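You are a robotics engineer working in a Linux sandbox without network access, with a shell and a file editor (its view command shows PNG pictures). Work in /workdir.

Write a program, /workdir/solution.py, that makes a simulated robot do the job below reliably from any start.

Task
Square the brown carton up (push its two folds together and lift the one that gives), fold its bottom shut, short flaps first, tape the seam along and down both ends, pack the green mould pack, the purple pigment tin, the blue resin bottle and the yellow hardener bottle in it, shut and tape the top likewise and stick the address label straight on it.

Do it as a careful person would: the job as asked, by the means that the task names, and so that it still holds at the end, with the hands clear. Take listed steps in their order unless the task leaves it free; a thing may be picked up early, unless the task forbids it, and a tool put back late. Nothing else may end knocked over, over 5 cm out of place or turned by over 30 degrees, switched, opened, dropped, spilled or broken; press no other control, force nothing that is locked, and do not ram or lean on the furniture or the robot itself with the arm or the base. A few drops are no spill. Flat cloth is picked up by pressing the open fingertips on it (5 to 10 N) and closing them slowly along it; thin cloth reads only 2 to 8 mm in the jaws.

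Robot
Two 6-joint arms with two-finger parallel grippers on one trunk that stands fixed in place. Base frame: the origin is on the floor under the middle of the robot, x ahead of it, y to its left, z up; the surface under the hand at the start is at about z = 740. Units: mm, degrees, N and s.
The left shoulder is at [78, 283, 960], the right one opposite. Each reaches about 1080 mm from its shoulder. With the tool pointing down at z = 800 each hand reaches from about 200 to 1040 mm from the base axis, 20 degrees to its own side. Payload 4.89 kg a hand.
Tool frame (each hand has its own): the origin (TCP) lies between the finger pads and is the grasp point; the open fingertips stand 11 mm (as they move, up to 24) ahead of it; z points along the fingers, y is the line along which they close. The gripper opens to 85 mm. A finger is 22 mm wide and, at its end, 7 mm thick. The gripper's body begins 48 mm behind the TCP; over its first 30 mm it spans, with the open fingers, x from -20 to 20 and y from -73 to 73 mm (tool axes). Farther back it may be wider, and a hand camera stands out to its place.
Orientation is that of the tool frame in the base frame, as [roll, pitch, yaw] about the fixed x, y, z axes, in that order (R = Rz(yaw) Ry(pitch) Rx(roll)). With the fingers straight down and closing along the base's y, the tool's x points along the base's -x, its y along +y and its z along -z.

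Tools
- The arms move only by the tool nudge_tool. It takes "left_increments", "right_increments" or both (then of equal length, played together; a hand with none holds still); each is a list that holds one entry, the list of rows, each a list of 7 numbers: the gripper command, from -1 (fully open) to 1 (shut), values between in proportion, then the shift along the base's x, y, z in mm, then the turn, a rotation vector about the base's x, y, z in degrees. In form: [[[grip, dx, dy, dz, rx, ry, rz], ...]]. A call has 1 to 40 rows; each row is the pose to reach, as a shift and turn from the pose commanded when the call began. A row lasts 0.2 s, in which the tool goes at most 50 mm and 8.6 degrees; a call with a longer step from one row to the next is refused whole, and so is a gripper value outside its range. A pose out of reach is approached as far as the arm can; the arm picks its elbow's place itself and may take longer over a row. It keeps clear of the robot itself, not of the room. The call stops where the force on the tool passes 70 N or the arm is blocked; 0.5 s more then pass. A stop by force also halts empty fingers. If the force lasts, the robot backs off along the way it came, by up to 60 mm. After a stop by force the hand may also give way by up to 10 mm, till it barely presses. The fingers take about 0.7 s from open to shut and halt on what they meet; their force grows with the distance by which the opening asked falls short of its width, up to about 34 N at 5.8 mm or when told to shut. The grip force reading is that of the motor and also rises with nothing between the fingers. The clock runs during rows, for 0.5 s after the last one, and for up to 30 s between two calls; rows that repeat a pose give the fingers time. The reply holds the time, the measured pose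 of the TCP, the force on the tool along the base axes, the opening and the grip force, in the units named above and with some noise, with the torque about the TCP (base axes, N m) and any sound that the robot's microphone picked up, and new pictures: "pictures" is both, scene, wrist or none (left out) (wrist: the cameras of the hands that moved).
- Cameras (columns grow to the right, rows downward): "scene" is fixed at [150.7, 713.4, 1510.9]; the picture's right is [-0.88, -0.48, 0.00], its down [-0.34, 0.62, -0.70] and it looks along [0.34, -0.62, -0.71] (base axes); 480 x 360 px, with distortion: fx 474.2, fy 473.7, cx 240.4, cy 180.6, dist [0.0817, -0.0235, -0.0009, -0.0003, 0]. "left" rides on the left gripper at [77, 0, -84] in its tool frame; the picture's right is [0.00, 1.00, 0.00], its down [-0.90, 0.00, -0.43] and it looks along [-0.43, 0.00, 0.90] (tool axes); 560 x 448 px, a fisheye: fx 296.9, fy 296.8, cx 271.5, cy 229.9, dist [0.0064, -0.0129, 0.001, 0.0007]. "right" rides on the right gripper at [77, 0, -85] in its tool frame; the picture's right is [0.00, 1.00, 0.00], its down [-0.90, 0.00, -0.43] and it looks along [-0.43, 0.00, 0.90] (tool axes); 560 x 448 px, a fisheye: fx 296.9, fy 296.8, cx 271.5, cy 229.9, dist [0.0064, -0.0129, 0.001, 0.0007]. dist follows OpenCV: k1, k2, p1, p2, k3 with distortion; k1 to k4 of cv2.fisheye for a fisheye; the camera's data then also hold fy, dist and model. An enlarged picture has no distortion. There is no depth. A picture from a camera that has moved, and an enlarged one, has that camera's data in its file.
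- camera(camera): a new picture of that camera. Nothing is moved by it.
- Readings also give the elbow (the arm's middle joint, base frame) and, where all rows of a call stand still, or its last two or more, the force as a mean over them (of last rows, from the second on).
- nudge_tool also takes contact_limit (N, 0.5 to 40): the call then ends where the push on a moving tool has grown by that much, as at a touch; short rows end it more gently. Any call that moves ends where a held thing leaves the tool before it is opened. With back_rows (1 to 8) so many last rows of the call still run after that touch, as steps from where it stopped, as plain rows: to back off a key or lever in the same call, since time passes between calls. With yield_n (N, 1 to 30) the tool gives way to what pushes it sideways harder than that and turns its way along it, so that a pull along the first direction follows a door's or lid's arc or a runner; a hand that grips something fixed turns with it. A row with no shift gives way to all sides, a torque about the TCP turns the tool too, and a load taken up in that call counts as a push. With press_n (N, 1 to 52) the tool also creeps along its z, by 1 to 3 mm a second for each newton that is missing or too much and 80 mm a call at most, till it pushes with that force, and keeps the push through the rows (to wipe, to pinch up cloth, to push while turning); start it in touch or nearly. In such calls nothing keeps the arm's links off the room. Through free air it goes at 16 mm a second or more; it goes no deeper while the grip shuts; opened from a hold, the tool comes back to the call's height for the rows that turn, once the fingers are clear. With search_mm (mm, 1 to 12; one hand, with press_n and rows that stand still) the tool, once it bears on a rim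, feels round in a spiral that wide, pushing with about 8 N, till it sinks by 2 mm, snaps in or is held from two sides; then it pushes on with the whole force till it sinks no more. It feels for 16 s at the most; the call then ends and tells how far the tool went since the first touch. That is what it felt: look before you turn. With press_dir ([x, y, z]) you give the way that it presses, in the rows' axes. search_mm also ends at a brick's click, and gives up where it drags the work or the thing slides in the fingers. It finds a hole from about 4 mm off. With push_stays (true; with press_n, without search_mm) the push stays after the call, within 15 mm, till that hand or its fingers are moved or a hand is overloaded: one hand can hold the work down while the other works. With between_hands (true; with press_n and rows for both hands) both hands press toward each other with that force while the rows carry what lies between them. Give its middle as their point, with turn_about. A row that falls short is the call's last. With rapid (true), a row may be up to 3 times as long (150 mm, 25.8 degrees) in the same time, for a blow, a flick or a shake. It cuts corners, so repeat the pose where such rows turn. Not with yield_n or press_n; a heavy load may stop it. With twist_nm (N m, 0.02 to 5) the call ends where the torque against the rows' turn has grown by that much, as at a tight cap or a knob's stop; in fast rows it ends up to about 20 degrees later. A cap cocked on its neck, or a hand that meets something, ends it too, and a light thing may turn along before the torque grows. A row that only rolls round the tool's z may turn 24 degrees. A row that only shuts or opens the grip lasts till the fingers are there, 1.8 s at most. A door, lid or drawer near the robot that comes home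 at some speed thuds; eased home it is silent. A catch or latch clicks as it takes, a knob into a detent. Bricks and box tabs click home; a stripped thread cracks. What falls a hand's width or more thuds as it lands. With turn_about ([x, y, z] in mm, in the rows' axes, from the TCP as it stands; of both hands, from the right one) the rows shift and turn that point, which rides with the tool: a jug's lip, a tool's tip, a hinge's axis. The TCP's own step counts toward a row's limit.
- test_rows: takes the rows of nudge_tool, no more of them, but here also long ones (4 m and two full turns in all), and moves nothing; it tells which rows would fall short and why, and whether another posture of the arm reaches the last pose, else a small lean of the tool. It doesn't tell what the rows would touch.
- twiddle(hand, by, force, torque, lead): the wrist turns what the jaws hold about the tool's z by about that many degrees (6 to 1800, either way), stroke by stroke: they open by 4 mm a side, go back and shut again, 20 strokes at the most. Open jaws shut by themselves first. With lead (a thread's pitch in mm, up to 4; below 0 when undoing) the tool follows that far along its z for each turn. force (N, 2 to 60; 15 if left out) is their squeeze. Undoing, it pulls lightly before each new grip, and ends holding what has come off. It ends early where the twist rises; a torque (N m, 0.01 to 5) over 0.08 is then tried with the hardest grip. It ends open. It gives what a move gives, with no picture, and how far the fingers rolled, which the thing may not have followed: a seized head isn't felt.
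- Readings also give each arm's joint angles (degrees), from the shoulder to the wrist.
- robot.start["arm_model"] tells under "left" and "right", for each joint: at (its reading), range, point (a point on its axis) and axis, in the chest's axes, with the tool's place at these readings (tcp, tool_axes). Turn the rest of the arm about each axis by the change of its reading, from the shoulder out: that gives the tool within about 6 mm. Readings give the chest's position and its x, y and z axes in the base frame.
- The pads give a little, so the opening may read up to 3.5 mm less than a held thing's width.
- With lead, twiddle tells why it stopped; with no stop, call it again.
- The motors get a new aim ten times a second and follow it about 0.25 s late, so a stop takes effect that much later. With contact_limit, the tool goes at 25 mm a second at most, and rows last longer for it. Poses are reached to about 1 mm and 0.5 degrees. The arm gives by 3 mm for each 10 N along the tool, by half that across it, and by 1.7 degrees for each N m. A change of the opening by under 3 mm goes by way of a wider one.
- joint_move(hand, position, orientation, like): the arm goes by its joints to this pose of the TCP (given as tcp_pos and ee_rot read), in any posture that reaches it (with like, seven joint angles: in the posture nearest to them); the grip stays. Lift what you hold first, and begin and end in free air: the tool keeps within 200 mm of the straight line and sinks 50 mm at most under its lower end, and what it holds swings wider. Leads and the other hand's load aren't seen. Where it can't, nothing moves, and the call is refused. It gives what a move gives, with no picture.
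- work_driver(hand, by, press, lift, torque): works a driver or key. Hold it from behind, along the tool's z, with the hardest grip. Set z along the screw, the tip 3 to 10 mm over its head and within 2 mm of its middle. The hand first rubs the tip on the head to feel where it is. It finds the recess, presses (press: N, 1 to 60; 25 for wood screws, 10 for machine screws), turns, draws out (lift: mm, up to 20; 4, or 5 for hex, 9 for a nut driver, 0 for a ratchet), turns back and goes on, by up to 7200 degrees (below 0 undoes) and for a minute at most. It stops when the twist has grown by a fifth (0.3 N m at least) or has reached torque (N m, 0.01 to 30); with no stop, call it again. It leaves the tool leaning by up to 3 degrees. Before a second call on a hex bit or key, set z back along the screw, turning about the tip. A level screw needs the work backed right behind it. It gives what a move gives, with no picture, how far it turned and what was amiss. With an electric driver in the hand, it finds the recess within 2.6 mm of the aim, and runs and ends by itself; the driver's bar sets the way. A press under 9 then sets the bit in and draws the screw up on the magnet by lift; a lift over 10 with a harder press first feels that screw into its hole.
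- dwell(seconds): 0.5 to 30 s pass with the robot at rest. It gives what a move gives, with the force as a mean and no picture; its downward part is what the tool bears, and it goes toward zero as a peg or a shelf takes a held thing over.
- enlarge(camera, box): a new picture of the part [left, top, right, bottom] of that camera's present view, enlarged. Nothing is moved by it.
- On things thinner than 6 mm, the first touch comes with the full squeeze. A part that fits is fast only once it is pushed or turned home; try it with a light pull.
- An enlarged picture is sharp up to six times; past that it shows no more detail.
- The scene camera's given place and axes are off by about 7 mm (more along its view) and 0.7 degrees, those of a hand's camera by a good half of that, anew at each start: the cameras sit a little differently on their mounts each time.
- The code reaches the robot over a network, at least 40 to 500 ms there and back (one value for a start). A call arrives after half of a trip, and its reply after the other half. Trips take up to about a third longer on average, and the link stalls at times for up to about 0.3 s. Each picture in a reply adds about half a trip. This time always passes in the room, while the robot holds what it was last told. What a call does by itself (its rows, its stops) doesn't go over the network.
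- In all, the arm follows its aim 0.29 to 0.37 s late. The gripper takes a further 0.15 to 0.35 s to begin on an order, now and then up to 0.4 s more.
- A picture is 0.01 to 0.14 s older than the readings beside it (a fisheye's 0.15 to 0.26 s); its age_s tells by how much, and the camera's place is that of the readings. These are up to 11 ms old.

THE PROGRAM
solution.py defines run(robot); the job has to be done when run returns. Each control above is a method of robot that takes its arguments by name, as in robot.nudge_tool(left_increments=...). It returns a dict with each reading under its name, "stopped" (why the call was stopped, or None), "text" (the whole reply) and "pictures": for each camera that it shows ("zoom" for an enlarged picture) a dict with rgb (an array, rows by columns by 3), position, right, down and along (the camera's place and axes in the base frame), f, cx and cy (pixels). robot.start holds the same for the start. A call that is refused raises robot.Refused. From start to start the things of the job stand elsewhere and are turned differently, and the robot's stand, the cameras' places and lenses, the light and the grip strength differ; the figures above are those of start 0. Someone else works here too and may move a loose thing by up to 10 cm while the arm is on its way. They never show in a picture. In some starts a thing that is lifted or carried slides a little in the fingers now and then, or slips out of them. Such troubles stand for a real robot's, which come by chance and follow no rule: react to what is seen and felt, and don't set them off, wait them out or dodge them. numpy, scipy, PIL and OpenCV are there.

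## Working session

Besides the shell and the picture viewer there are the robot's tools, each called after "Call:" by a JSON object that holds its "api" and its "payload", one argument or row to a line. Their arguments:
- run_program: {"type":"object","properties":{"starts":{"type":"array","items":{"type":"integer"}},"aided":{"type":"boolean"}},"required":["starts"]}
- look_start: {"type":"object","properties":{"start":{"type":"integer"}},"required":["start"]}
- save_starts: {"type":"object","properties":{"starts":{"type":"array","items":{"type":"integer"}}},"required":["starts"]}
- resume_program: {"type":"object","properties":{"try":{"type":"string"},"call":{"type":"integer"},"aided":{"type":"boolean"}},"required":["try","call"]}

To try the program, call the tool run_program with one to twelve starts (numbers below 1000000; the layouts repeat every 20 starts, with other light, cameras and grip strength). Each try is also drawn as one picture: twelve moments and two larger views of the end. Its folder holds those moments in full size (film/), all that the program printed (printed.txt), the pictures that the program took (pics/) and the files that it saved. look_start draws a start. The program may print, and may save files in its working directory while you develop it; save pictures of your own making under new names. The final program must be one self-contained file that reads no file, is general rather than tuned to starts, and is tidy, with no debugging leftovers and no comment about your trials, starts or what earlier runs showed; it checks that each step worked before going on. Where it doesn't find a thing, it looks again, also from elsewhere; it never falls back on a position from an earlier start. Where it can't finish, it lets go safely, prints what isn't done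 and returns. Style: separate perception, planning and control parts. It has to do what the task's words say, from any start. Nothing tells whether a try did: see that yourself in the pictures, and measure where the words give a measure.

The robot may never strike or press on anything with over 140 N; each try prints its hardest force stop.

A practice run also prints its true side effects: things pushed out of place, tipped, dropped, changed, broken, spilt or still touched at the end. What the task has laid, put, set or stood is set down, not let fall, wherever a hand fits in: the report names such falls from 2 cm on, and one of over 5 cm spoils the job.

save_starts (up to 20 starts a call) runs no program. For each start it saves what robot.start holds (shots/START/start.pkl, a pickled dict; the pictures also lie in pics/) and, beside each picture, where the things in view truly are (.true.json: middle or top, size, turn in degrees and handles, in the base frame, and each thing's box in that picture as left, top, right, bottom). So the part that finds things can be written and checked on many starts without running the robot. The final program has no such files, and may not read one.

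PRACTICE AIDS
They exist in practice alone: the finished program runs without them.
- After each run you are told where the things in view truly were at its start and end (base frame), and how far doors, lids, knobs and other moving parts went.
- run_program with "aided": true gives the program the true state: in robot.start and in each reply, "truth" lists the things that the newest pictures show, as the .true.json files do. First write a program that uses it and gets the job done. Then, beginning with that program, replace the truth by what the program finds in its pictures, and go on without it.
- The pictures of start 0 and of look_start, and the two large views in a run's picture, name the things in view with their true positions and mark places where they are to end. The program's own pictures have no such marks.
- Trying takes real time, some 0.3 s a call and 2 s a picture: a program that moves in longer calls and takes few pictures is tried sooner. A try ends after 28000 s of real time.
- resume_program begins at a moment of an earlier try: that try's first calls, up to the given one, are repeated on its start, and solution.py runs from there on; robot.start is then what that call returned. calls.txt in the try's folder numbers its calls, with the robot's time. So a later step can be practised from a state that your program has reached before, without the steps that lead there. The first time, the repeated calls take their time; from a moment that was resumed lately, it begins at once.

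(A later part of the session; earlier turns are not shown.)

Call:
{"api": "run_program", "payload": {
  "starts": [104,106,108,109,110,111]
}}

```text
start 104: the program ran to its end; ended at 347 s after 125 calls; force stops 0; side effects: none; picture: runs/056_start104/film.png
truly, at the start (base frame, mm): green mould pack middle [390.0, -250.0, 761.0], turned -125.0 degrees; brown carton inside top [398.0, 32.0, 808.0], turned -106.0 degrees; purple pigment tin middle [282.0, -272.0, 756.0], turned 17.0 degrees; blue resin bottle middle [349.0, -330.0, 780.0], turned 19.0 degrees; yellow hardener bottle middle [552.0, -232.0, 775.0], turned -113.0 degrees; address label middle [615.0, -259.0, 815.0], turned -101.0 degrees; carton leaflet middle [726.0, 38.0, 873.0], turned -93.0 degrees; upper cottage storey middle [435.0, -358.0, 767.0], turned -110.0 degrees; red cottage roof middle [532.0, -388.0, 771.0], turned -90.0 degrees; brown carton left top flap middle [526.0, 28.0, 748.0], turned to 0.0 degrees (shut 90.0, open 0.0); brown carton front top flap middle [522.0, -2.0, 742.0], turned to 0.0 degrees (shut 90.0, open 0.0); brown carton left wall middle [449.0, 49.0, 748.0], turned to 2.0 degrees (shut 90.0, open 0.0); lower cottage storey middle [357.0, -403.0, 763.0], turned -75.0 degrees; label feeder middle [694.0, -274.0, 808.0], turned -101.0 degrees; red tape gun middle [445.0, 231.0, 769.0], turned -4.0 degrees; brown carton left bottom flap middle [372.0, 71.0, 748.0], turned to 0.0 degrees (shut 90.0, open 0.0)
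truly, at the end (base frame, mm): brown carton middle [489.0, 102.0, 856.0], turned -178.0 degrees; green mould pack middle [490.0, -289.0, 761.0], turned -124.0 degrees; brown carton inside top [491.0, 35.0, 901.0], turned -178.0 degrees; purple pigment tin middle [282.0, -272.0, 756.0], turned 17.0 degrees; blue resin bottle middle [349.0, -330.0, 780.0], turned 19.0 degrees; yellow hardener bottle middle [571.0, -172.0, 775.0], turned 157.0 degrees; address label middle [615.0, -259.0, 815.0], turned -101.0 degrees; brown carton back bottom flap middle [485.0, -6.0, 929.0], turned to 49.1 degrees (shut 90.0, open 0.0); brown carton front bottom flap middle [490.0, 77.0, 928.0], turned to 50.3 degrees (shut 90.0, open 0.0); brown carton left bottom flap middle [551.0, 39.0, 900.0], turned to 95.4 degrees (shut 90.0, open 0.0); brown carton right bottom flap middle [424.0, 32.0, 902.0], turned to 91.8 degrees (shut 90.0, open 0.0); brown carton back wall middle [486.0, -31.0, 856.0], turned to 93.0 degrees (shut 90.0, open 0.0); brown carton left wall middle [584.0, 38.0, 856.0], turned to 87.0 degrees (shut 90.0, open 0.0); brown carton right wall middle [391.0, 32.0, 856.0], turned to 87.0 degrees (shut 90.0, open 0.0); brown carton back top flap middle [486.0, -31.0, 773.0], turned to 0.3 degrees (shut 90.0, open 0.0); brown carton left top flap middle [584.0, 38.0, 777.0], turned to -0.0 degrees (shut 90.0, open 0.0)
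truly, parts that move: brown carton left top flap turns from 90 (shut) to 0 (open) degrees: 0 at the start, 0 to 0 on the way, -0 at the end; brown carton front top flap turns from 90 (shut) to 0 (open) degrees: 0 at the start, -0.1 to 0.6 on the way, 0.6 at the end; brown carton left wall turns from 90 (shut) to 0 (open) degrees: 2 at the start, 2 to 134.9 on the way, 87 at the end; brown carton left bottom flap turns from 90 (shut) to 0 (open) degrees: 0 at the start, 0 to 158.1 on the way, 95.4 at the end; brown carton back top flap turns from 90 (shut) to 0 (open) degrees: 0 at the start, 0 to 0.6 on the way, 0.3 at the end; brown carton right top flap turns from 90 (shut) to 0 (open) degrees: -0 at the start, -0 to -0 on the way, -0 at the end; brown carton right wall turns from 90 (shut) to 0 (open) degrees: 2 at the start, 2 to 90.1 on the way, 87 at the end; brown carton back wall turns from 90 (shut) to 0 (open) degrees: 178 at the start, 45.1 to 178 on the way, 93 at the end
Stopped because no picture shows the gun. Not done: tape its bottom; turn it over; open its top wide; pack the green mould pack; pack the purple pigment tin; pack the blue resin bottle; pack the yellow hardener bottle; fold its top shut; tape its top; stick the label on.

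start 106: the program ran to its end; ended at 923 s after 405 calls; force stops 0; side effects: none; picture: runs/056_start106/film.png
truly, at the start (base frame, mm): brown carton middle [452.0, -28.0, 742.0], turned -125.0 degrees; green mould pack middle [574.0, -193.0, 761.0], turned 1.0 degrees; brown carton inside top [416.0, -2.0, 808.0], turned -125.0 degrees; purple pigment tin middle [245.0, -230.0, 756.0], turned 162.0 degrees; blue resin bottle middle [595.0, 67.0, 780.0], turned -66.0 degrees; yellow hardener bottle middle [242.0, -1.0, 775.0], turned 55.0 degrees; address label middle [616.0, -237.0, 815.0], turned -79.0 degrees; carton leaflet middle [767.0, 128.0, 873.0], turned -92.0 degrees; red cottage roof middle [532.0, -338.0, 771.0], turned -90.0 degrees; label feeder middle [695.0, -222.0, 808.0], turned -79.0 degrees; upper cottage storey middle [435.0, -308.0, 767.0], turned -110.0 degrees; brown carton back top flap middle [446.0, -183.0, 750.0], turned to 0.0 degrees (shut 90.0, open 0.0); red tape gun middle [388.0, 258.0, 769.0], turned -1.0 degrees; lower cottage storey middle [357.0, -353.0, 763.0], turned -75.0 degrees; brown carton front top flap middle [521.0, -77.0, 742.0], turned to 0.0 degrees (shut 90.0, open 0.0); brown carton back wall middle [377.0, -134.0, 750.0], turned to 178.0 degrees (shut 90.0, open 0.0)
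truly, at the end (base frame, mm): brown carton middle [491.0, 111.0, 792.0], turned 0.0 degrees; address label middle [494.0, 12.0, 845.0], turned -90.0 degrees; brown carton back top flap middle [498.0, 11.0, 843.0], turned to 90.4 degrees (shut 90.0, open 0.0); brown carton front top flap middle [491.0, 78.0, 843.0], turned to 90.4 degrees (shut 90.0, open 0.0); brown carton left top flap middle [431.0, 46.0, 838.0], turned to 92.5 degrees (shut 90.0, open 0.0); brown carton right top flap middle [558.0, 42.0, 837.0], turned to 92.9 degrees (shut 90.0, open 0.0); brown carton back wall middle [498.0, -23.0, 792.0], turned to 93.0 degrees (shut 90.0, open 0.0); brown carton left wall middle [398.0, 44.0, 792.0], turned to 87.0 degrees (shut 90.0, open 0.0); brown carton right wall middle [591.0, 44.0, 792.0], turned to 87.0 degrees (shut 90.0, open 0.0); carton leaflet middle [767.0, 128.0, 873.0], turned -92.0 degrees; red tape gun middle [388.0, 260.0, 769.0], turned -1.0 degrees; light switch rocker middle [886.0, 100.0, 1193.0], turned to 7.0 degrees (shut -7.0, open 7.0); upper cottage storey middle [435.0, -308.0, 767.0], turned -110.0 degrees; red turret top middle [282.0, -293.0, 754.0], turned -90.0 degrees; lower cottage storey middle [357.0, -353.0, 763.0], turned -75.0 degrees; label feeder middle [695.0, -222.0, 808.0], turned -79.0 degrees
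truly, parts that move: brown carton back top flap turns from 90 (shut) to 0 (open) degrees: 0 at the start, -107.7 to 90.4 on the way, 90.4 at the end; brown carton front top flap turns from 90 (shut) to 0 (open) degrees: 0 at the start, -111.1 to 90.4 on the way, 90.4 at the end; brown carton back wall turns from 90 (shut) to 0 (open) degrees: 178 at the start, 45.1 to 178 on the way, 93 at the end; brown carton right bottom flap turns from 90 (shut) to 0 (open) degrees: -0 at the start, -0 to 148.3 on the way, 89.7 at the end; light switch rocker turns from -7 (shut) to 7 (open) degrees: 7 at the start, 7 to 7 on the way, 7 at the end; door lever turns from 0 (shut) to 40 (open) degrees: -0 at the start, -0 to -0 on the way, -0 at the end; brown carton left top flap turns from 90 (shut) to 0 (open) degrees: 0 at the start, 0 to 153.8 on the way, 92.5 at the end; brown carton left wall turns from 90 (shut) to 0 (open) degrees: 2 at the start, 2 to 134.9 on the way, 87 at the end

start 108: the program ran to its end; ended at 753 s after 310 calls; force stops 0; side effects: none; picture: runs/056_start108/film.png
truly, at the start (base frame, mm): brown carton middle [442.0, 194.0, 742.0], turned -93.0 degrees; green mould pack middle [293.0, -125.0, 761.0], turned -169.0 degrees; brown carton inside top [397.0, 196.0, 808.0], turned -93.0 degrees; purple pigment tin middle [514.0, -128.0, 756.0], turned 120.0 degrees; blue resin bottle middle [622.0, 98.0, 780.0], turned -92.0 degrees; yellow hardener bottle middle [593.0, 40.0, 775.0], turned -61.0 degrees; address label middle [602.0, -93.0, 815.0], turned -90.0 degrees; upper cottage storey middle [485.0, -208.0, 767.0], turned -110.0 degrees; red cottage roof middle [582.0, -238.0, 771.0], turned -90.0 degrees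; label feeder middle [682.0, -93.0, 808.0], turned -90.0 degrees; red tape gun middle [459.0, 393.0, 769.0], turned 3.0 degrees; lower cottage storey middle [407.0, -253.0, 763.0], turned -75.0 degrees; red turret top middle [332.0, -193.0, 754.0], turned -90.0 degrees; carton leaflet middle [811.0, 231.0, 873.0], turned -92.0 degrees; door lever middle [972.0, 661.0, 1021.0], turned to -0.0 degrees (shut 0.0, open 40.0); brown carton back top flap middle [519.0, 60.0, 750.0], turned to 0.0 degrees (shut 90.0, open 0.0)
truly, at the end (base frame, mm): brown carton middle [487.0, 133.0, 792.0], turned -1.0 degrees; blue resin bottle middle [480.0, 111.0, 784.0], turned 148.0 degrees; yellow hardener bottle middle [504.0, 76.0, 779.0], turned 177.0 degrees; address label middle [602.0, -93.0, 815.0], turned -90.0 degrees; brown carton right top flap middle [553.0, 63.0, 837.0], turned to 92.9 degrees (shut 90.0, open 0.0); brown carton back top flap middle [492.0, 22.0, 867.0], turned to 43.2 degrees (shut 90.0, open 0.0); brown carton front top flap middle [487.0, 112.0, 869.0], turned to 39.7 degrees (shut 90.0, open 0.0); brown carton right wall middle [586.0, 64.0, 792.0], turned to 87.0 degrees (shut 90.0, open 0.0); brown carton left top flap middle [426.0, 69.0, 837.0], turned to 92.8 degrees (shut 90.0, open 0.0); brown carton back wall middle [491.0, -1.0, 792.0], turned to 93.0 degrees (shut 90.0, open 0.0); red tape gun middle [559.0, 401.0, 767.0], turned -45.0 degrees; label feeder middle [682.0, -93.0, 808.0], turned -90.0 degrees; carton leaflet middle [822.0, 230.0, 873.0], turned -94.0 degrees; brown carton left wall middle [392.0, 68.0, 792.0], turned to 87.0 degrees (shut 90.0, open 0.0); light switch rocker middle [936.0, 200.0, 1193.0], turned to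 7.0 degrees (shut -7.0, open 7.0); brown carton left bottom flap middle [426.0, 69.0, 746.0], turned to 89.9 degrees (shut 90.0, open 0.0)
truly, parts that move: door lever turns from 0 (shut) to 40 (open) degrees: -0 at the start, -0 to -0 on the way, -0 at the end; brown carton back top flap turns from 90 (shut) to 0 (open) degrees: 0 at the start, -105.6 to 86.6 on the way, 43.2 at the end; brown carton left wall turns from 90 (shut) to 0 (open) degrees: 2 at the start, 2 to 134.9 on the way, 87 at the end; brown carton left bottom flap turns from 90 (shut) to 0 (open) degrees: 0 at the start, 0 to 159.2 on the way, 89.9 at the end; brown carton front bottom flap turns from 90 (shut) to 0 (open) degrees: 0 at the start, -1.5 to 90.5 on the way, 90.2 at the end; brown carton left top flap turns from 90 (shut) to 0 (open) degrees: 0 at the start, 0 to 153.9 on the way, 92.8 at the end; brown carton front top flap turns from 90 (shut) to 0 (open) degrees: 0 at the start, -111.8 to 85.4 on the way, 39.7 at the end; brown carton back wall turns from 90 (shut) to 0 (open) degrees: 178 at the start, 45.1 to 178 on the way, 93 at the end
Stopped because no picture shows the gun. Not done: tape its top; stick the label on.

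start 109: the program ran to its end; ended at 291 s after 102 calls; force stops 0; side effects: none; picture: runs/056_start109/film.png
truly, at the start (base frame, mm): brown carton middle [401.0, 133.0, 742.0], turned -125.0 degrees; green mould pack middle [342.0, -155.0, 761.0], turned 23.0 degrees; brown carton inside top [364.0, 159.0, 808.0], turned -125.0 degrees; purple pigment tin middle [227.0, -192.0, 756.0], turned -87.0 degrees; blue resin bottle middle [565.0, 61.0, 780.0], turned 60.0 degrees; yellow hardener bottle middle [471.0, -91.0, 775.0], turned -114.0 degrees; address label middle [561.0, -178.0, 815.0], turned -77.0 degrees; carton leaflet middle [744.0, 185.0, 873.0], turned -81.0 degrees; label feeder middle [639.0, -160.0, 808.0], turned -77.0 degrees; upper cottage storey middle [435.0, -258.0, 767.0], turned -110.0 degrees; red cottage roof middle [532.0, -288.0, 771.0], turned -90.0 degrees; red tape gun middle [411.0, 333.0, 769.0], turned 0.0 degrees; lower cottage storey middle [357.0, -303.0, 763.0], turned -75.0 degrees; brown carton left top flap middle [483.0, 112.0, 748.0], turned to 0.0 degrees (shut 90.0, open 0.0); brown carton left wall middle [418.0, 158.0, 748.0], turned to 2.0 degrees (shut 90.0, open 0.0); brown carton front top flap middle [470.0, 86.0, 742.0], turned to 0.0 degrees (shut 90.0, open 0.0)
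truly, at the end (base frame, mm): brown carton middle [349.0, 144.0, 856.0], turned -167.0 degrees; green mould pack middle [342.0, -155.0, 761.0], turned 23.0 degrees; brown carton inside top [365.0, 79.0, 901.0], turned -167.0 degrees; purple pigment tin middle [227.0, -192.0, 756.0], turned -87.0 degrees; blue resin bottle middle [265.0, 223.0, 780.0], turned 60.0 degrees; yellow hardener bottle middle [471.0, -91.0, 775.0], turned -114.0 degrees; address label middle [561.0, -178.0, 815.0], turned -77.0 degrees; brown carton back bottom flap middle [368.0, 37.0, 929.0], turned to 48.1 degrees (shut 90.0, open 0.0); brown carton front bottom flap middle [355.0, 119.0, 928.0], turned to 51.2 degrees (shut 90.0, open 0.0); brown carton left bottom flap middle [423.0, 95.0, 903.0], turned to 90.9 degrees (shut 90.0, open 0.0); brown carton left wall middle [456.0, 101.0, 856.0], turned to 87.0 degrees (shut 90.0, open 0.0); brown carton right bottom flap middle [300.0, 62.0, 900.0], turned to 96.1 degrees (shut 90.0, open 0.0); brown carton back wall middle [374.0, 13.0, 856.0], turned to 93.0 degrees (shut 90.0, open 0.0); light switch rocker middle [886.0, 150.0, 1193.0], turned to 7.0 degrees (shut -7.0, open 7.0); brown carton right wall middle [268.0, 56.0, 856.0], turned to 87.0 degrees (shut 90.0, open 0.0); carton leaflet middle [756.0, 187.0, 873.0], turned -79.0 degrees
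truly, parts that move: brown carton left top flap turns from 90 (shut) to 0 (open) degrees: 0 at the start, 0 to 1.5 on the way, 1.5 at the end; brown carton left wall turns from 90 (shut) to 0 (open) degrees: 2 at the start, 2 to 134.9 on the way, 87 at the end; brown carton front top flap turns from 90 (shut) to 0 (open) degrees: 0 at the start, -0.3 to 1.2 on the way, 1 at the end; door lever turns from 0 (shut) to 40 (open) degrees: -0 at the start, -0 to -0 on the way, -0 at the end; brown carton back top flap turns from 90 (shut) to 0 (open) degrees: 0 at the start, 0 to 1.2 on the way, 0.4 at the end; brown carton left bottom flap turns from 90 (shut) to 0 (open) degrees: 0 at the start, 0 to 151 on the way, 90.9 at the end; brown carton front bottom flap turns from 90 (shut) to 0 (open) degrees: 0 at the start, -2.5 to 87.9 on the way, 51.2 at the end; light switch rocker turns from -7 (shut) to 7 (open) degrees: 7 at the start, 7 to 7 on the way, 7 at the end
Stopped because there is no room for the hands at the carton. Not done: tape its bottom; turn it over; open its top wide; pack the green mould pack; pack the purple pigment tin; pack the blue resin bottle; pack the yellow hardener bottle; fold its top shut; tape its top; stick the label on.

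start 110: the program ran to its end; ended at 969 s after 410 calls; force stops 0; side effects: none; picture: runs/056_start110/film.png
truly, at the start (base frame, mm): brown carton middle [474.0, 111.0, 742.0], turned -87.0 degrees; green mould pack middle [665.0, -31.0, 761.0], turned 99.0 degrees; brown carton inside top [429.0, 109.0, 808.0], turned -87.0 degrees; purple pigment tin middle [328.0, -104.0, 756.0], turned 121.0 degrees; blue resin bottle middle [314.0, -23.0, 780.0], turned -163.0 degrees; yellow hardener bottle middle [409.0, -216.0, 775.0], turned 91.0 degrees; address label middle [644.0, -118.0, 815.0], turned -94.0 degrees; upper cottage storey middle [485.0, -258.0, 767.0], turned -110.0 degrees; red cottage roof middle [582.0, -288.0, 771.0], turned -90.0 degrees; lower cottage storey middle [407.0, -303.0, 763.0], turned -75.0 degrees; brown carton right wall middle [483.0, -49.0, 744.0], turned to 2.0 degrees (shut 90.0, open 0.0); label feeder middle [723.0, -123.0, 808.0], turned -94.0 degrees; brown carton back wall middle [481.0, -18.0, 750.0], turned to 178.0 degrees (shut 90.0, open 0.0); brown carton back top flap middle [565.0, -14.0, 750.0], turned to 0.0 degrees (shut 90.0, open 0.0); brown carton right bottom flap middle [403.0, -53.0, 744.0], turned to -0.0 degrees (shut 90.0, open 0.0); red turret top middle [332.0, -243.0, 754.0], turned -90.0 degrees
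truly, at the end (base frame, mm): brown carton middle [512.0, 88.0, 792.0], turned -2.0 degrees; address label middle [511.0, -11.0, 845.0], turned -93.0 degrees; brown carton back top flap middle [515.0, -12.0, 843.0], turned to 90.3 degrees (shut 90.0, open 0.0); brown carton front top flap middle [511.0, 55.0, 843.0], turned to 90.4 degrees (shut 90.0, open 0.0); brown carton left top flap middle [450.0, 25.0, 838.0], turned to 92.6 degrees (shut 90.0, open 0.0); brown carton right top flap middle [577.0, 18.0, 838.0], turned to 92.7 degrees (shut 90.0, open 0.0); brown carton back wall middle [514.0, -45.0, 792.0], turned to 93.0 degrees (shut 90.0, open 0.0); brown carton left wall middle [416.0, 25.0, 792.0], turned to 87.0 degrees (shut 90.0, open 0.0); brown carton right wall middle [610.0, 18.0, 792.0], turned to 87.0 degrees (shut 90.0, open 0.0); carton leaflet middle [818.0, 193.0, 873.0], turned -91.0 degrees; upper cottage storey middle [485.0, -258.0, 767.0], turned -110.0 degrees; red turret top middle [332.0, -243.0, 754.0], turned -90.0 degrees; red tape gun middle [473.0, 334.0, 769.0], turned -4.0 degrees; lower cottage storey middle [407.0, -303.0, 763.0], turned -75.0 degrees; light switch rocker middle [936.0, 150.0, 1193.0], turned to 7.0 degrees (shut -7.0, open 7.0); red cottage roof middle [582.0, -288.0, 771.0], turned -90.0 degrees
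truly, parts that move: brown carton right wall turns from 90 (shut) to 0 (open) degrees: 2 at the start, 2 to 89.6 on the way, 87 at the end; brown carton back wall turns from 90 (shut) to 0 (open) degrees: 178 at the start, 45.1 to 178 on the way, 93 at the end; brown carton back top flap turns from 90 (shut) to 0 (open) degrees: 0 at the start, -113.3 to 90.4 on the way, 90.3 at the end; brown carton right bottom flap turns from 90 (shut) to 0 (open) degrees: -0 at the start, -0 to 163.9 on the way, 96.2 at the end; brown carton left top flap turns from 90 (shut) to 0 (open) degrees: 0 at the start, 0 to 153.9 on the way, 92.6 at the end; brown carton left wall turns from 90 (shut) to 0 (open) degrees: 2 at the start, 2 to 134.9 on the way, 87 at the end; brown carton front top flap turns from 90 (shut) to 0 (open) degrees: 0 at the start, -106.1 to 90.4 on the way, 90.4 at the end; brown carton left bottom flap turns from 90 (shut) to 0 (open) degrees: 0 at the start, 0 to 147.7 on the way, 89.6 at the end

start 111: the program ran to its end; ended at 996 s after 402 calls; force stops 0; side effects: none; picture: runs/056_start111/film.png
truly, at the start (base frame, mm): green mould pack middle [701.0, -196.0, 761.0], turned -93.0 degrees; brown carton inside top [635.0, 86.0, 808.0], turned -82.0 degrees; purple pigment tin middle [490.0, -50.0, 756.0], turned 116.0 degrees; blue resin bottle middle [796.0, -151.0, 780.0], turned 6.0 degrees; yellow hardener bottle middle [842.0, 118.0, 775.0], turned -129.0 degrees; address label middle [904.0, 32.0, 815.0], turned -67.0 degrees; red turret top middle [760.0, -291.0, 754.0], turned -45.0 degrees; red tape gun middle [476.0, 239.0, 769.0], turned 49.0 degrees; battery tea light middle [810.0, -354.0, 757.0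], turned -45.0 degrees; lower cottage storey middle [856.0, -280.0, 763.0], turned -30.0 degrees; brown carton left bottom flap middle [595.0, 111.0, 748.0], turned to 0.0 degrees (shut 90.0, open 0.0); brown carton front bottom flap middle [596.0, 80.0, 742.0], turned to 0.0 degrees (shut 90.0, open 0.0); brown carton right bottom flap middle [623.0, -78.0, 744.0], turned to -0.0 degrees (shut 90.0, open 0.0); fir tree middle [872.0, -409.0, 773.0], turned -45.0 degrees; brown carton left wall middle [675.0, 122.0, 748.0], turned to 2.0 degrees (shut 90.0, open 0.0); upper cottage storey middle [879.0, -193.0, 767.0], turned -65.0 degrees
truly, at the end (base frame, mm): brown carton middle [564.0, 106.0, 792.0], turned -1.0 degrees; address label middle [565.0, 5.0, 845.0], turned -90.0 degrees; brown carton back top flap middle [567.0, 5.0, 843.0], turned to 90.4 degrees (shut 90.0, open 0.0); brown carton front top flap middle [564.0, 73.0, 843.0], turned to 90.4 degrees (shut 90.0, open 0.0); brown carton left top flap middle [502.0, 41.0, 838.0], turned to 92.7 degrees (shut 90.0, open 0.0); brown carton right top flap middle [629.0, 37.0, 837.0], turned to 94.5 degrees (shut 90.0, open 0.0); brown carton back wall middle [567.0, -28.0, 792.0], turned to 91.9 degrees (shut 90.0, open 0.0); brown carton left wall middle [469.0, 40.0, 792.0], turned to 88.1 degrees (shut 90.0, open 0.0); brown carton right wall middle [662.0, 38.0, 792.0], turned to 88.1 degrees (shut 90.0, open 0.0); red tape gun middle [468.0, 240.0, 769.0], turned 57.0 degrees; carton leaflet middle [824.0, 345.0, 873.0], turned -45.0 degrees; light switch rocker middle [909.0, 414.0, 1193.0], turned to 7.0 degrees (shut -7.0, open 7.0); label feeder middle [978.0, 63.0, 808.0], turned -67.0 degrees
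truly, parts that move: brown carton left bottom flap turns from 90 (shut) to 0 (open) degrees: 0 at the start, 0 to 153.6 on the way, 89.6 at the end; brown carton front bottom flap turns from 90 (shut) to 0 (open) degrees: 0 at the start, -1.5 to 90.5 on the way, 90 at the end; brown carton right bottom flap turns from 90 (shut) to 0 (open) degrees: -0 at the start, -0 to 157.9 on the way, 92.8 at the end; brown carton left wall turns from 90 (shut) to 0 (open) degrees: 2 at the start, 2 to 135 on the way, 88.1 at the end; light switch rocker turns from -7 (shut) to 7 (open) degrees: 7 at the start, 7 to 7 on the way, 7 at the end; brown carton left top flap turns from 90 (shut) to 0 (open) degrees: 0 at the start, 0 to 153.8 on the way, 92.7 at the end; brown carton back bottom flap turns from 90 (shut) to 0 (open) degrees: 0 at the start, -0.1 to 90.6 on the way, 90 at the end; brown carton back wall turns from 90 (shut) to 0 (open) degrees: 178 at the start, 45 to 178 on the way, 91.9 at the end
```

View /workdir/runs/056_start104/film.png

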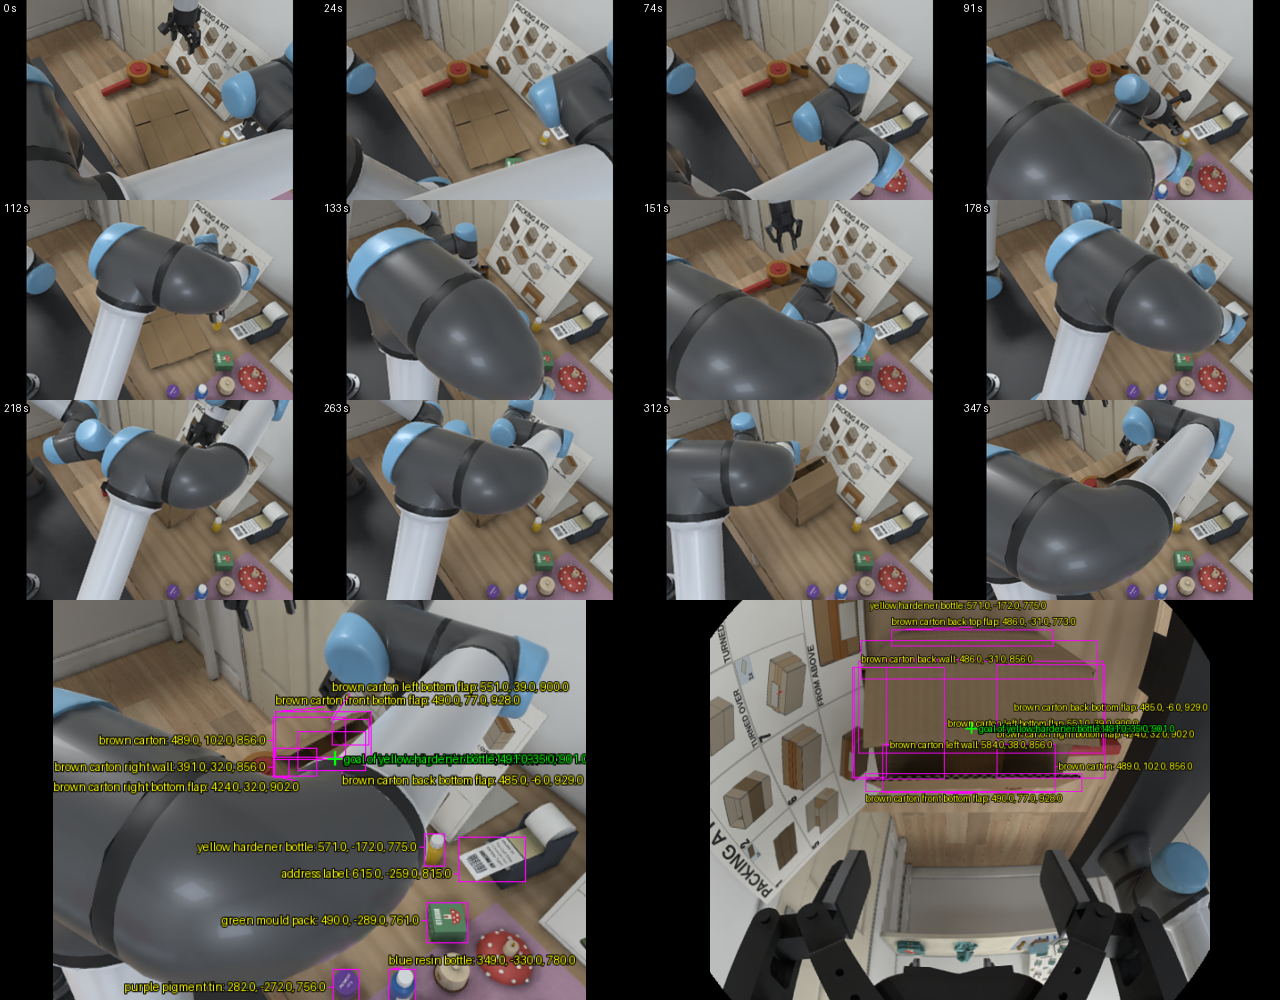

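```bash
cd /workdir && ls runs/056_start104 runs/056_start104/pics | head -120; tail -30 runs/056_start104/calls.txt
```

```text
runs/056_start104:
calls.txt
film
film.png
pics
printed.txt
solution.py

runs/056_start104/pics:
000_left.json
000_left.png
000_right.json
000_right.png
000_scene.json
000_scene.png
003_left.json
003_left.png
003_right.json
003_right.png
006_left.json
006_left.png
006_right.json
006_right.png
008_left.json
008_left.png
008_right.json
008_right.png
011_left.json
011_left.png
011_right.json
011_right.png
013_left.json
013_left.png
013_right.json
013_right.png
016_left.json
016_left.png
016_right.json
016_right.png
019_right.json
019_right.png
021_right.json
021_right.png
035_right.json
035_right.png
038_right.json
038_right.png
040_right.json
040_right.png
054_right.json
054_right.png
057_left.json
057_left.png
057_right.json
057_right.png
073_left.json
073_left.png
073_right.json
073_right.png
076_left.json
076_left.png
076_right.json
076_right.png
085_left.json
085_left.png
085_right.json
085_right.png
088_left.json
088_left.png
088_right.json
088_right.png
097_left.json
097_left.png
097_right.json
097_right.png
100_left.json
100_left.png
100_right.json
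100_right.png
109_left.json
109_left.png
109_right.json
109_right.png
112_left.json
112_left.png
112_right.json
112_right.png
121_left.json
121_left.png
121_right.json
121_right.png
123_left.json
123_left.png
123_right.json
123_right.png
133_left.json
133_left.png
133_right.json
133_right.png
135_right.json
135_right.png
137_right.json
137_right.png
145_right.json
145_right.png
150_left.json
150_left.png
150_right.json
150_right.png
152_left.json
152_left.png
152_right.json
152_right.png
154_left.json
154_left.png
154_right.json
154_right.png
96 275.2 s nudge_tool
97 276.2 s nudge_tool
98 278.2 s nudge_tool
99 281.6 s nudge_tool
100 284.5 s nudge_tool
101 295.2 s dwell
102 297.2 s nudge_tool
103 298.9 s nudge_tool
104 300.8 s nudge_tool
105 301.8 s nudge_tool
106 307.8 s nudge_tool
107 308.8 s nudge_tool
108 310.7 s nudge_tool
109 311.7 s nudge_tool
110 314.6 s nudge_tool
111 316.8 s nudge_tool
112 318.5 s nudge_tool
113 322.1 s nudge_tool
114 323.8 s nudge_tool
115 326.2 s nudge_tool
116 327.3 s nudge_tool
117 329.8 s nudge_tool
118 330.9 s nudge_tool
119 335.0 s nudge_tool
120 336.0 s nudge_tool
121 339.3 s nudge_tool
122 340.3 s nudge_tool
123 342.8 s nudge_tool
124 343.9 s nudge_tool
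125 347.3 s nudge_tool
```

```bash
cd /workdir && wc -l base.py eyes.py plan.py work.py && cat work.py | sed -n 1,520p
```

```text
   529 base.py
   633 eyes.py
   776 plan.py
   816 work.py
  2754 total
from eyes import *
from plan import *

# ================================================================ control: the arms


class Lost(Failed):
    """What a hand held has left it."""


class Arms:
    """Keeps track of what both hands were told and of what they hold, and moves them."""

    def __init__(self, robot):
        self.robot, self.reply = robot, robot.start
        self.aim = {hand: self.pose(hand) for hand in HANDS}
        self.openings, self.loads, self.held, self.heard = {hand: 85.0 for hand in HANDS}, {}, {}, ""

    def pose(self, hand):
        return tool_pose(self.reply, hand)

    def force(self, hand):
        return vec(*self.reply.get(hand + "_mean force", self.reply[hand + "_ft_force"]))

    def width(self, hand):
        return self.reply[hand + "_opening"]

    def free(self):
        return [hand for hand in HANDS if hand not in self.loads]

    def row(self, hand, pose):
        aim = self.aim[hand]
        grip = np.clip(1 - self.openings[hand] / 42.5, -1, 1)
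        return [float(value) for value in (grip, *(pose.p - aim.p), *rotvec(pose.R @ aim.R.T))]

    def follow(self, paths, speed=200.0, spin=38.0, hold=0, openings=None, **options):
        """Goes through waypoints and stands still for `hold` rows. Returns why the robot stopped early, or None."""
        def rows_through(paths):
            dense = densify({hand: [self.aim[hand], *path] for hand, path in paths.items()}, speed * 0.2, spin * 0.2)
            return {hand: path[1:] for hand, path in dense.items()}

        self.openings.update(openings or {})
        rows = rows_through({hand: path + path[-1:] * hold for hand, path in paths.items()})
        while any(rows.values()):
            increments = {hand + "_increments": [[self.row(hand, pose) for pose in path[:40]]] for hand, path in rows.items()}
            self.reply = self.robot.nudge_tool(**increments, **options)
            self.heard += self.reply.get("heard") or ""
            stop = self.reply["stopped"] or ("out of reach" if "out of reach" in self.reply["text"] else None)
            self.aim.update({hand: self.pose(hand) if stop else path[:40][-1] for hand, path in rows.items()})
            left = re.search(r"row (\d+) \((\w+) hand\): the held thing left", stop or "")
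            for hand in list(self.loads):
                if left and left[2] == hand or self.width(hand) < self.held[hand] - 12:
                    del self.loads[hand]
                    raise Lost(f"it slipped out of the {hand} hand")
            if stop and not left:
                return stop
            rows = rows_through({hand: path[int(left[1]) - 1:] for hand, path in rows.items()}) if left else {hand: path[40:] for hand, path in rows.items()}
        return None

    def move(self, paths, **options):
        """As follow, where nothing should stop the hands."""
        stop = self.follow(paths, **options)
        require(not stop, f"a move was stopped ({stop})")

    def shift(self, hand, by, **options):
        self.move({hand: [self.aim[hand] + by]}, **options)

    def touch(self, hand, by, limit=3):
        """Moves slowly until the hand meets something."""
        require(self.follow({hand: [self.aim[hand] + by]}, speed=15, contact_limit=limit), "a hand met nothing where it should")

    def press(self, hand, force):
        """Sets the force with which a hand that rests on something bears down."""
        for _ in range(4):
            missing = force - self.force(hand)[2]
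            if abs(missing) < 2.5:
                break
            self.shift(hand, -np.clip(0.3 * missing, -3, 3) * Z, hold=3)

    def grip(self, hand, opening):
        self.move({hand: [self.aim[hand]]}, openings={hand: opening}, hold=3)

    def take(self, hand, balls):
        """Notes that a shut hand holds a thing of some shape."""
        self.loads[hand], self.held[hand] = balls, self.width(hand)

    def release(self, hand, opening):
        del self.loads[hand]
        self.grip(hand, opening)

    def lower(self, hand, rest):
        """Lowers a hand until what it holds is borne: at about the pose expected, or else twice at the same height."""
        for _ in range(6):
            before = self.aim[hand].p[2]
            if not self.follow({hand: [rest - 12 * Z]}, speed=15, contact_limit=3) or self.aim[hand].p[2] < rest.p[2] + 5 or before - self.aim[hand].p[2] < 3:
                break

    def rise(self, hands, height):
        self.follow({hand: [self.aim[hand] + max(height - self.aim[hand].p[2], 0) * Z] for hand in hands}, contact_limit=15)

    def let_go(self):
        """Sets down what the hands still hold, and lifts them clear."""
        for hand in list(self.loads):
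            with contextlib.suppress(Lost):
                self.lower(hand, Frame((*self.aim[hand].p[:2], TABLE + 20), self.aim[hand].R))
                self.release(hand, self.width(hand) + 30)
        self.rise(HANDS, 1060)

    def wait(self, seconds):
        self.reply = self.robot.dwell(seconds=seconds)

    def settle(self, hands, **options):
        """Lets hands come to rest, and draws the record of the free ones' aims toward where they are."""
        self.move({hand: [self.aim[hand]] for hand in hands}, **options)
        for hand in set(hands) & set(self.free()):
            aim, pose = self.aim[hand], self.pose(hand)
            self.aim[hand] = aim.toward(pose, 1.0 if aim.apart(pose)[0] > 6 else 0.4)
        return self.reply

    def travel(self, goals, obstacles, openings=None):
        """Brings hands to poses through free air; after a stop, from higher up and one at a time."""
        openings = {hand: width for hand, width in (openings or {}).items() if hand not in self.loads}
        widths = {hand: min(85, max(self.width(hand), openings.get(hand, 0))) for hand in HANDS}
        for attempt in range(3):
            due = {hand: goal for hand, goal in goals.items() if max(goal.apart(self.aim[hand])) > 0.01}
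            ways = plan_trip(self.aim, due, widths, self.loads, obstacles, attempt == 0) if due else []
            if not any(self.follow(way, speed=240, spin=42, openings={hand: openings[hand] for hand in way if hand in openings}) for way in ways):
                return
            self.rise(due, max(self.aim[hand].p[2] for hand in due) + 40)
        raise Failed("the hands are stopped on their way")

    def go_to(self, motion, obstacles):
        """Brings hands to the start of a motion, and an idle one out of its way."""
        self.travel({hand: motion.start.get(hand) or plan_rest(hand, self.aim[hand], motion, obstacles) for hand in HANDS}, obstacles, motion.openings)


class Roller:
    """Rolls the held gun over the carton with set forces, allowing for the give of the arm and of the jaws."""

    TWIST = 4.3e-5  # radians for each N mm

    def __init__(self, arms, carton, grip):
        self.arms, self.carton, self.grip, self.offset = arms, carton, grip, np.zeros(3)

    def give(self, pose, force):
        gun = pose @ self.grip.inverse()
        lever, along, total = gun @ ROLLER - pose.p, pose.R[:, 2], force + GUN_WEIGHT
        torque = np.cross(lever, force) + np.cross(gun @ ROLL - pose.p, GUN_WEIGHT)
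        return 0.15 * (total + dot(total, along) * along) + self.TWIST * np.cross(torque, lever)

    def normal(self, slope):
        return self.carton.frame.R @ vec(sin(slope), 0, cos(slope))

    def pose(self, x, z, tilt, slope, force):
        pose = gun_pose(self.carton, x, z, tilt) @ self.grip + self.offset
        return pose - self.give(pose, force * self.normal(slope))

    def roll(self, stations, hold=0):
        self.arms.move({"right": [self.pose(*station) for station in stations]}, speed=25, spin=20, hold=hold)

    def bear(self, station, tolerance):
        """Rolls to a station and corrects the course until the force is within the tolerance."""
        normal, wanted = self.normal(station[3]), station[4]
        for _ in range(6):
            self.roll([station], hold=3)
            pose, excess = self.arms.aim["right"], dot(self.arms.force("right") - GUN_WEIGHT, normal) - wanted
            self.offset = np.clip(self.offset + normal * excess * dot(self.give(pose, normal) - self.give(pose, 0 * normal), normal), -25, 25)
            if abs(excess) < tolerance * wanted:
                break

    def run_over(self, stations):
        for k, station in enumerate(stations):
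            self.bear(station, 0.6 if k else 0.3)

    def cut(self, stations):
        """Tips the gun until its blade is heard to part the tape."""
        self.arms.heard = ""
        for station in stations + [(*station[:4], 2 * station[4]) for station in stations[1:]]:
            self.roll([station], hold=3)
            if "snap" in self.arms.heard:
                break


# ================================================================ control: looking about

BEARINGS = {"left": 55, "right": -125}, {"left": 125, "right": -55}, {"left": 90, "right": -90}
OVERHEAD = [Block(Frame((800, 0, TABLE)), (700, 2000, 540))]


class Lookout:
    """Takes the hands' cameras to where they see things, and keeps the bench up to date."""

    def __init__(self, arms):
        self.arms, self.cameras, self.bench = arms, Cameras(), None

    def snap(self, hands, masking_loads=True):
        return self.cameras.pictures(self.arms.settle(hands, pictures="wrist"), self.arms.loads if masking_loads else {})

    def survey(self):
        arms, replies = self.arms, [self.arms.reply]
        arms.move({hand: [Frame((*pose.p[:2], 1130), pose.R)] for hand, pose in arms.aim.items()})
        for shift in (vec(0, 0, 0), vec(-50, 60, 30)):
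            for station in plan_survey(shift):
                arms.travel(station, OVERHEAD)
                replies.append(arms.settle(HANDS, pictures="wrist"))
            self.bench, missing = find_bench(self.cameras.learn(replies))
            if not missing:
                return self.bench
        raise Failed("no picture shows the " + " or the ".join(missing))

    def take_looks(self, looks):
        pictures = []
        for look in joined(looks):
            self.arms.go_to(look, self.bench.obstacles())
            pictures += self.snap(look.start)
            self.refresh(pictures)
        return pictures

    def search(self, target, find, name):
        """Looks at a point with the free hands, from one pair of sides after another, until `find` has a result."""
        for bearings in BEARINGS:
            pictures = self.take_looks([plan_look(hand, target, bearings[hand], self.bench.obstacles()) for hand in self.arms.free()])
            found = find(pictures) if pictures else None
            if found is not None:
                return found
        raise Failed(f"no picture shows the {name}")

    def refresh(self, pictures):
        """Notes goods that have been moved."""
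        for item in self.bench.movable():
            foot = self.bench.goods[item]
            found = find_item(pictures, item, around(foot.p, 120)) if stands(foot) else None
            if found is not None and norm(found.p - foot.p) > 8:
                self.bench.goods[item] = found

    def find(self, thing, pictures):
        """The pose that pictures show for a thing near its known place, or None."""
        bench, window = self.bench, around(self.bench.pose(thing).p, 120)
        if thing == "gun":
            return find_gun(pictures, window, bench.gun.yaw + np.arange(-60, 61, 6))
        if thing == "label":
            return find_label(pictures, window, bench.label.yaw + np.arange(-30, 31, 6))
        if thing in GOODS:
            return refind_item(pictures, thing, bench.goods[thing])
        if bench.carton is None:
            return find_flat(pictures, window)
        carton, score = place_carton(pictures, bench.carton, 24, 9)
        if score < CARTON_SEEN:
            carton, score = place_carton(pictures, place_carton(pictures, bench.carton, 120, 36)[0], 12, 4)
        return carton.frame if score >= CARTON_SEEN else None

    def find_anywhere(self, thing, pictures):
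        """As find, but what can be dropped may have fallen over, turned round or rolled away."""
        window = around(self.bench.pose(thing).p, 280)
        if thing in GOODS:
            return find_fallen(pictures, thing, window, self.bench.floors)
        return find_gun(pictures, window) if thing == "gun" else self.find(thing, pictures)

    def locate(self, thing):
        self.bench.put(thing, self.search(self.bench.pose(thing).p, lambda pictures: self.find_anywhere(thing, pictures), thing))

    def shift_seen(self, thing, pictures):
        """How far from its known place pictures show a thing; if that is little, it becomes its known place."""
        known, found = self.bench.pose(thing), self.find(thing, pictures)
        shift = np.inf if found is None else norm(found.p - known.p)
        if shift < 12:
            self.bench.put(thing, found)
        return shift

    def in_place(self, thing, hands):
        """Whether a thing is still in its place, as seen from where the hands are."""
        found = self.find(thing, self.snap(hands))
        return found is not None and norm(found.p - self.bench.pose(thing).p) < 6

    def look_inside(self, hand):
        """Finds the open carton and the goods packed in it from where a hand is. Returns the goods that it does not see in their places."""
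        pictures = self.snap([hand])
        frame = self.find("carton", pictures)
        if frame is None:
            self.locate("carton")
        else:
            self.bench.put("carton", frame)
        return [item for item in GOODS if item in self.bench.packed and self.shift_seen(item, pictures) >= 12]

    def taped(self):
        """Whether there is tape all along the seam and down its two ends."""
        bench = self.bench
        pictures = self.take_looks(plan_end_looks(bench.carton, bench.obstacles()))

        def find(more):
            frame = self.find("carton", more)
            if frame is not None:
                bench.put("carton", frame)
                pictures.extend(more)
                shares = find_tape(pictures, bench.carton)
                return False if any(share < 0.8 for share in shares if share is not None) else None if None in shares else True

        return self.search(bench.carton.frame.p, find, "tape on the carton")

    def label_slant(self, side):
        """The angle between the seam and the label that is stuck beside it."""
        def find(pictures):
            frame = self.find("carton", pictures)
            if frame is None:
                return None
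            label = find_stuck_label(pictures, label_place(self.bench.carton.changed(frame=frame), side))
            return label and abs(wrap(label.yaw - frame.yaw, 180))

        return self.search(self.bench.carton.frame.p, find, "label on the carton")

    def gauge(self, carton):
        """Finds the carton that has just been let go in about some pose, and how far from square it is."""
        def find(pictures):
            found, score = find_skew(pictures, carton, 24 if carton.lies else 0)
            return found if score >= CARTON_SEEN else None

        self.bench.put_carton(carton)
        self.bench.put_carton(self.search(carton.frame.p, find, "carton"))
        return abs(self.bench.carton.skew)

    def inspect(self, upper, walls):
        """Finds the standing carton and the angles of the flaps that were just moved."""
        def find(pictures):
            carton = self.bench.carton
            for _ in range(2):
                carton, score = place_carton(pictures, find_flaps(pictures, carton, walls), 15, 6)
            return carton if score >= CARTON_SEEN else None

        self.bench.carton = self.bench.carton.changed(upper=upper)
        self.bench.carton = self.search(self.bench.carton.frame.p, find, "carton")
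        return self.bench.carton.upper[list(walls)]


# ================================================================ control: the job


class Job:
    def __init__(self, robot):
        self.arms = Arms(robot)
        self.lookout = Lookout(self.arms)
        self.bench = self.bottom_spot = self.top_spot = self.busy = None

    def steps(self):
        return [("find the things", self.prepare), ("square the carton up", self.square), ("stand it bottom up", self.stand_up),
                ("fold its bottom shut", self.shut), ("tape its bottom", self.tape), ("turn it over", self.turn_over), ("open its top wide", self.splay),
                *((f"pack the {item}", functools.partial(self.pack, GOODS[:k + 1])) for k, item in enumerate(GOODS)),
                ("fold its top shut", self.shut), ("tape its top", self.tape), ("stick the label on", self.label)]

    def prepare(self):
        bench = self.bench = self.lookout.survey()
        self.bottom_spot, self.top_spot = plan_spots(bench)
        self.busy = Series(map(sparing, steps_before_packing(bench, self.bottom_spot, self.top_spot)))
        self.busy.append(plan_making_up(bench, plan_flat_place(bench), self.bottom_spot))
        self.clear(self.busy)
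        obstacles = bench.obstacles("carton", *GOODS) + upright(self.top_spot, SPLAYED).blocks()
        for item in GOODS:
            if plan_packing_pick(item, bench.goods[item], obstacles).margin < TIGHT:
                self.park(item, self.busy)

    # ---------------------------------------------------------------- coming near

    def go_to(self, motion):
        self.arms.go_to(motion, self.bench.obstacles())

    def make_room(self, thing, planner, *leaving, then=None):
        """Plans a motion on a thing. Empty hands first move the carton and the goods that leave no room for it.

        `then` plans what is done to the carton with the thing in the hand, which needs room as well."""
        bench, empty = self.bench, not self.arms.loads

        def planned(planner, *things):
            return sparing(lambda *without: planner(bench.obstacles(*things, *(bench.movable(*leaving) if without and empty else ()))))

        def plans():
            return Series([planned(planner, thing)] + ([planned(then, thing, "carton")] if then else []))

        series = plans()
        goal = plan_shift(bench, lambda: plans().margin) if series.margin <= 0 and empty and bench.carton else None
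        if goal:
            self.carry(goal)
            series = plans()
        require(series.margin > -SLACK, f"there is no room for the hands at the {thing}")
        if empty:
            self.clear(series, thing, *leaving)
        return series[0]

    def approach(self, thing, planner, *leaving, prepare=lambda: None, then=None):
        """Makes room for a motion on a thing and goes to its start; again if the thing has been moved meanwhile."""
        for _ in range(4):
            prepare()
            motion = self.make_room(thing, planner, *leaving, then=then)
            self.go_to(motion)
            known = self.bench.pose(thing)
            if self.lookout.in_place(thing, motion.start):
                return motion
            self.lookout.locate(thing)
            if norm(self.bench.pose(thing).p - known.p) < 3:
                self.go_to(motion)
                return motion
        raise Failed(f"the {thing} does not stay in its place")

    def grasp(self, thing, planner, width, *leaving, then=None):
        """Shuts a hand on a thing of some width; after a miss, looks for it and tries again. Returns the motion."""
        arms, doubted = self.arms, False
        for _ in range(5):
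            pick = self.approach(thing, planner, *leaving, then=then)
            hand, known = pick.hand, self.bench.pose(thing)
            above, near, grasp = pick["down"][hand]
            if not arms.follow({hand: [near]}, hold=1) and (doubted or self.lookout.in_place(thing, [hand])):
                if not arms.follow({hand: [grasp]}, contact_limit=6):
                    arms.grip(hand, 0)
                    if abs(arms.width(hand) - width + 0.5) < 4:
                        return pick
                    arms.grip(hand, pick.openings[hand])
            arms.move({hand: [near, above]}, speed=150)
            self.lookout.locate(thing)
            doubted = norm(self.bench.pose(thing).p - known.p) < 3
        raise Failed(f"the fingers get no hold on the {thing}")

    def clear(self, plan, *leaving):
        """Moves aside the goods that stand in the way of a plan."""
        for item in self.bench.movable(*leaving):
            if balls_to(plan.balls, [item.block(self.bench.goods[item])]) < 8:
                self.park(item, Series([plan, self.busy]), *leaving)

    # ---------------------------------------------------------------- goods

    def set_down(self, item, put):
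        """Lowers a held item and lets go of it, unless it meets something high above its place. Returns whether it did."""
        arms, hand = self.arms, put.hand
        above, near, place = put["down"][hand]
        arms.move({hand: [near]}, speed=120)
        arms.follow({hand: [place + 14 * Z]}, speed=25, contact_limit=3)
        arms.lower(hand, place)
        if arms.aim[hand].p[2] > place.p[2] + 22:
            arms.move({hand: [near, above]}, speed=100)
            return False
        arms.release(hand, item.width + 10)
        arms.move({hand: [arms.aim[hand] @ Frame(-(item.depth + 8) * Z), above]})
        self.bench.goods[item] = put.foot
        return True

    def transfer(self, item, pick, aim):
        """Lifts a grasped item and sets it down in the way that `aim` leads to. Returns False, and where it fell, if it slips."""
        arms, bench, hand = self.arms, self.bench, pick.hand
        arms.take(hand, carried(pick.grip.inverse(), item.block(Frame()).balls()))
        bench.taken.add(item)
        try:
            arms.move({hand: pick["down"][hand][1::-1]}, speed=150)
            require(any(self.set_down(item, aim()) for _ in range(3)), f"something is in the way of the {item}")
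            return True
        except Lost:
            bench.goods[item] = on_table(*arms.aim[hand].p[:2])
            arms.rise([hand], 960)
            self.lookout.locate(item)
            return False
        finally:
            bench.taken.remove(item)

    def park(self, item, busy, *leaving):
        """Stands an item on the table, out of the way of some motions."""
        bench = self.bench

        def aim():
            self.go_to(put)
            return put

        for _ in range(5):
            pick = self.grasp(item, lambda obstacles: plan_parking_pick(item, bench.goods[item], obstacles), item.width, item, *leaving)
            put = plan_parking(item, pick, bench, self.top_spot, busy)
            if self.transfer(item, pick, aim):
                if self.lookout.shift_seen(item, self.lookout.snap([pick.hand])) >= 12 or pick.tilt not in dict(STANDING_GRIPS):
                    self.lookout.locate(item)
                if stands(bench.goods[item]):
                    return
        raise Failed(f"the {item} cannot be stood aside")

    def stow(self, item):
        """Puts an item that stands within reach into the carton, and checks on all that is in it."""
        bench, lookout = self.bench, self.lookout
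        pick = self.grasp(item, lambda obstacles: plan_packing_pick(item, bench.goods[item], obstacles), item.width, item)

        def aim():
            for _ in range(3):
                put = plan_put(item, bench, pick.hand)
                self.go_to(put)
                lookout.look_inside(pick.hand)
                better = plan_put(item, bench, pick.hand, [put.yaw])
                if max(better.start[pick.hand].apart(self.arms.aim[pick.hand])) < 15:
                    return better
            raise Failed("the carton does not stay in its place")

        if self.transfer(item, pick, aim):
            bench.packed.add(item)
        else:
            self.go_to(plan_put(item, bench, pick.hand))
        for other in lookout.look_inside(pick.hand):
            known = bench.goods[other]
            lookout.locate(other)
            if not stands(bench.goods[other]) or norm(bench.goods[other].p - known.p) > 15:
                bench.packed.remove(other)

    def pack(self, goods):
        """Sees to it that some goods are in the carton, upright and in their places as far as the fingers can reach them."""
        bench = self.bench
        for _ in range(10):
            item = next((item for item in goods if item not in bench.packed), None)
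            if item is None:
                bench.taken.update(GOODS if len(goods) == len(GOODS) else ())
                return
            foot, obstacles = bench.goods[item], bench.obstacles(item, *bench.movable())
            if stands(foot) and plan_packing_pick(item, foot, obstacles).margin > 3:
                self.stow(item)
            elif bench.inside(item) and plan_parking_pick(item, foot, obstacles).margin <= 0:
                bench.packed.add(item)
            else:
                self.park(item, self.busy)
        raise Failed(f"the {item} does not come to stand in the carton")

    # ---------------------------------------------------------------- making up the carton
```

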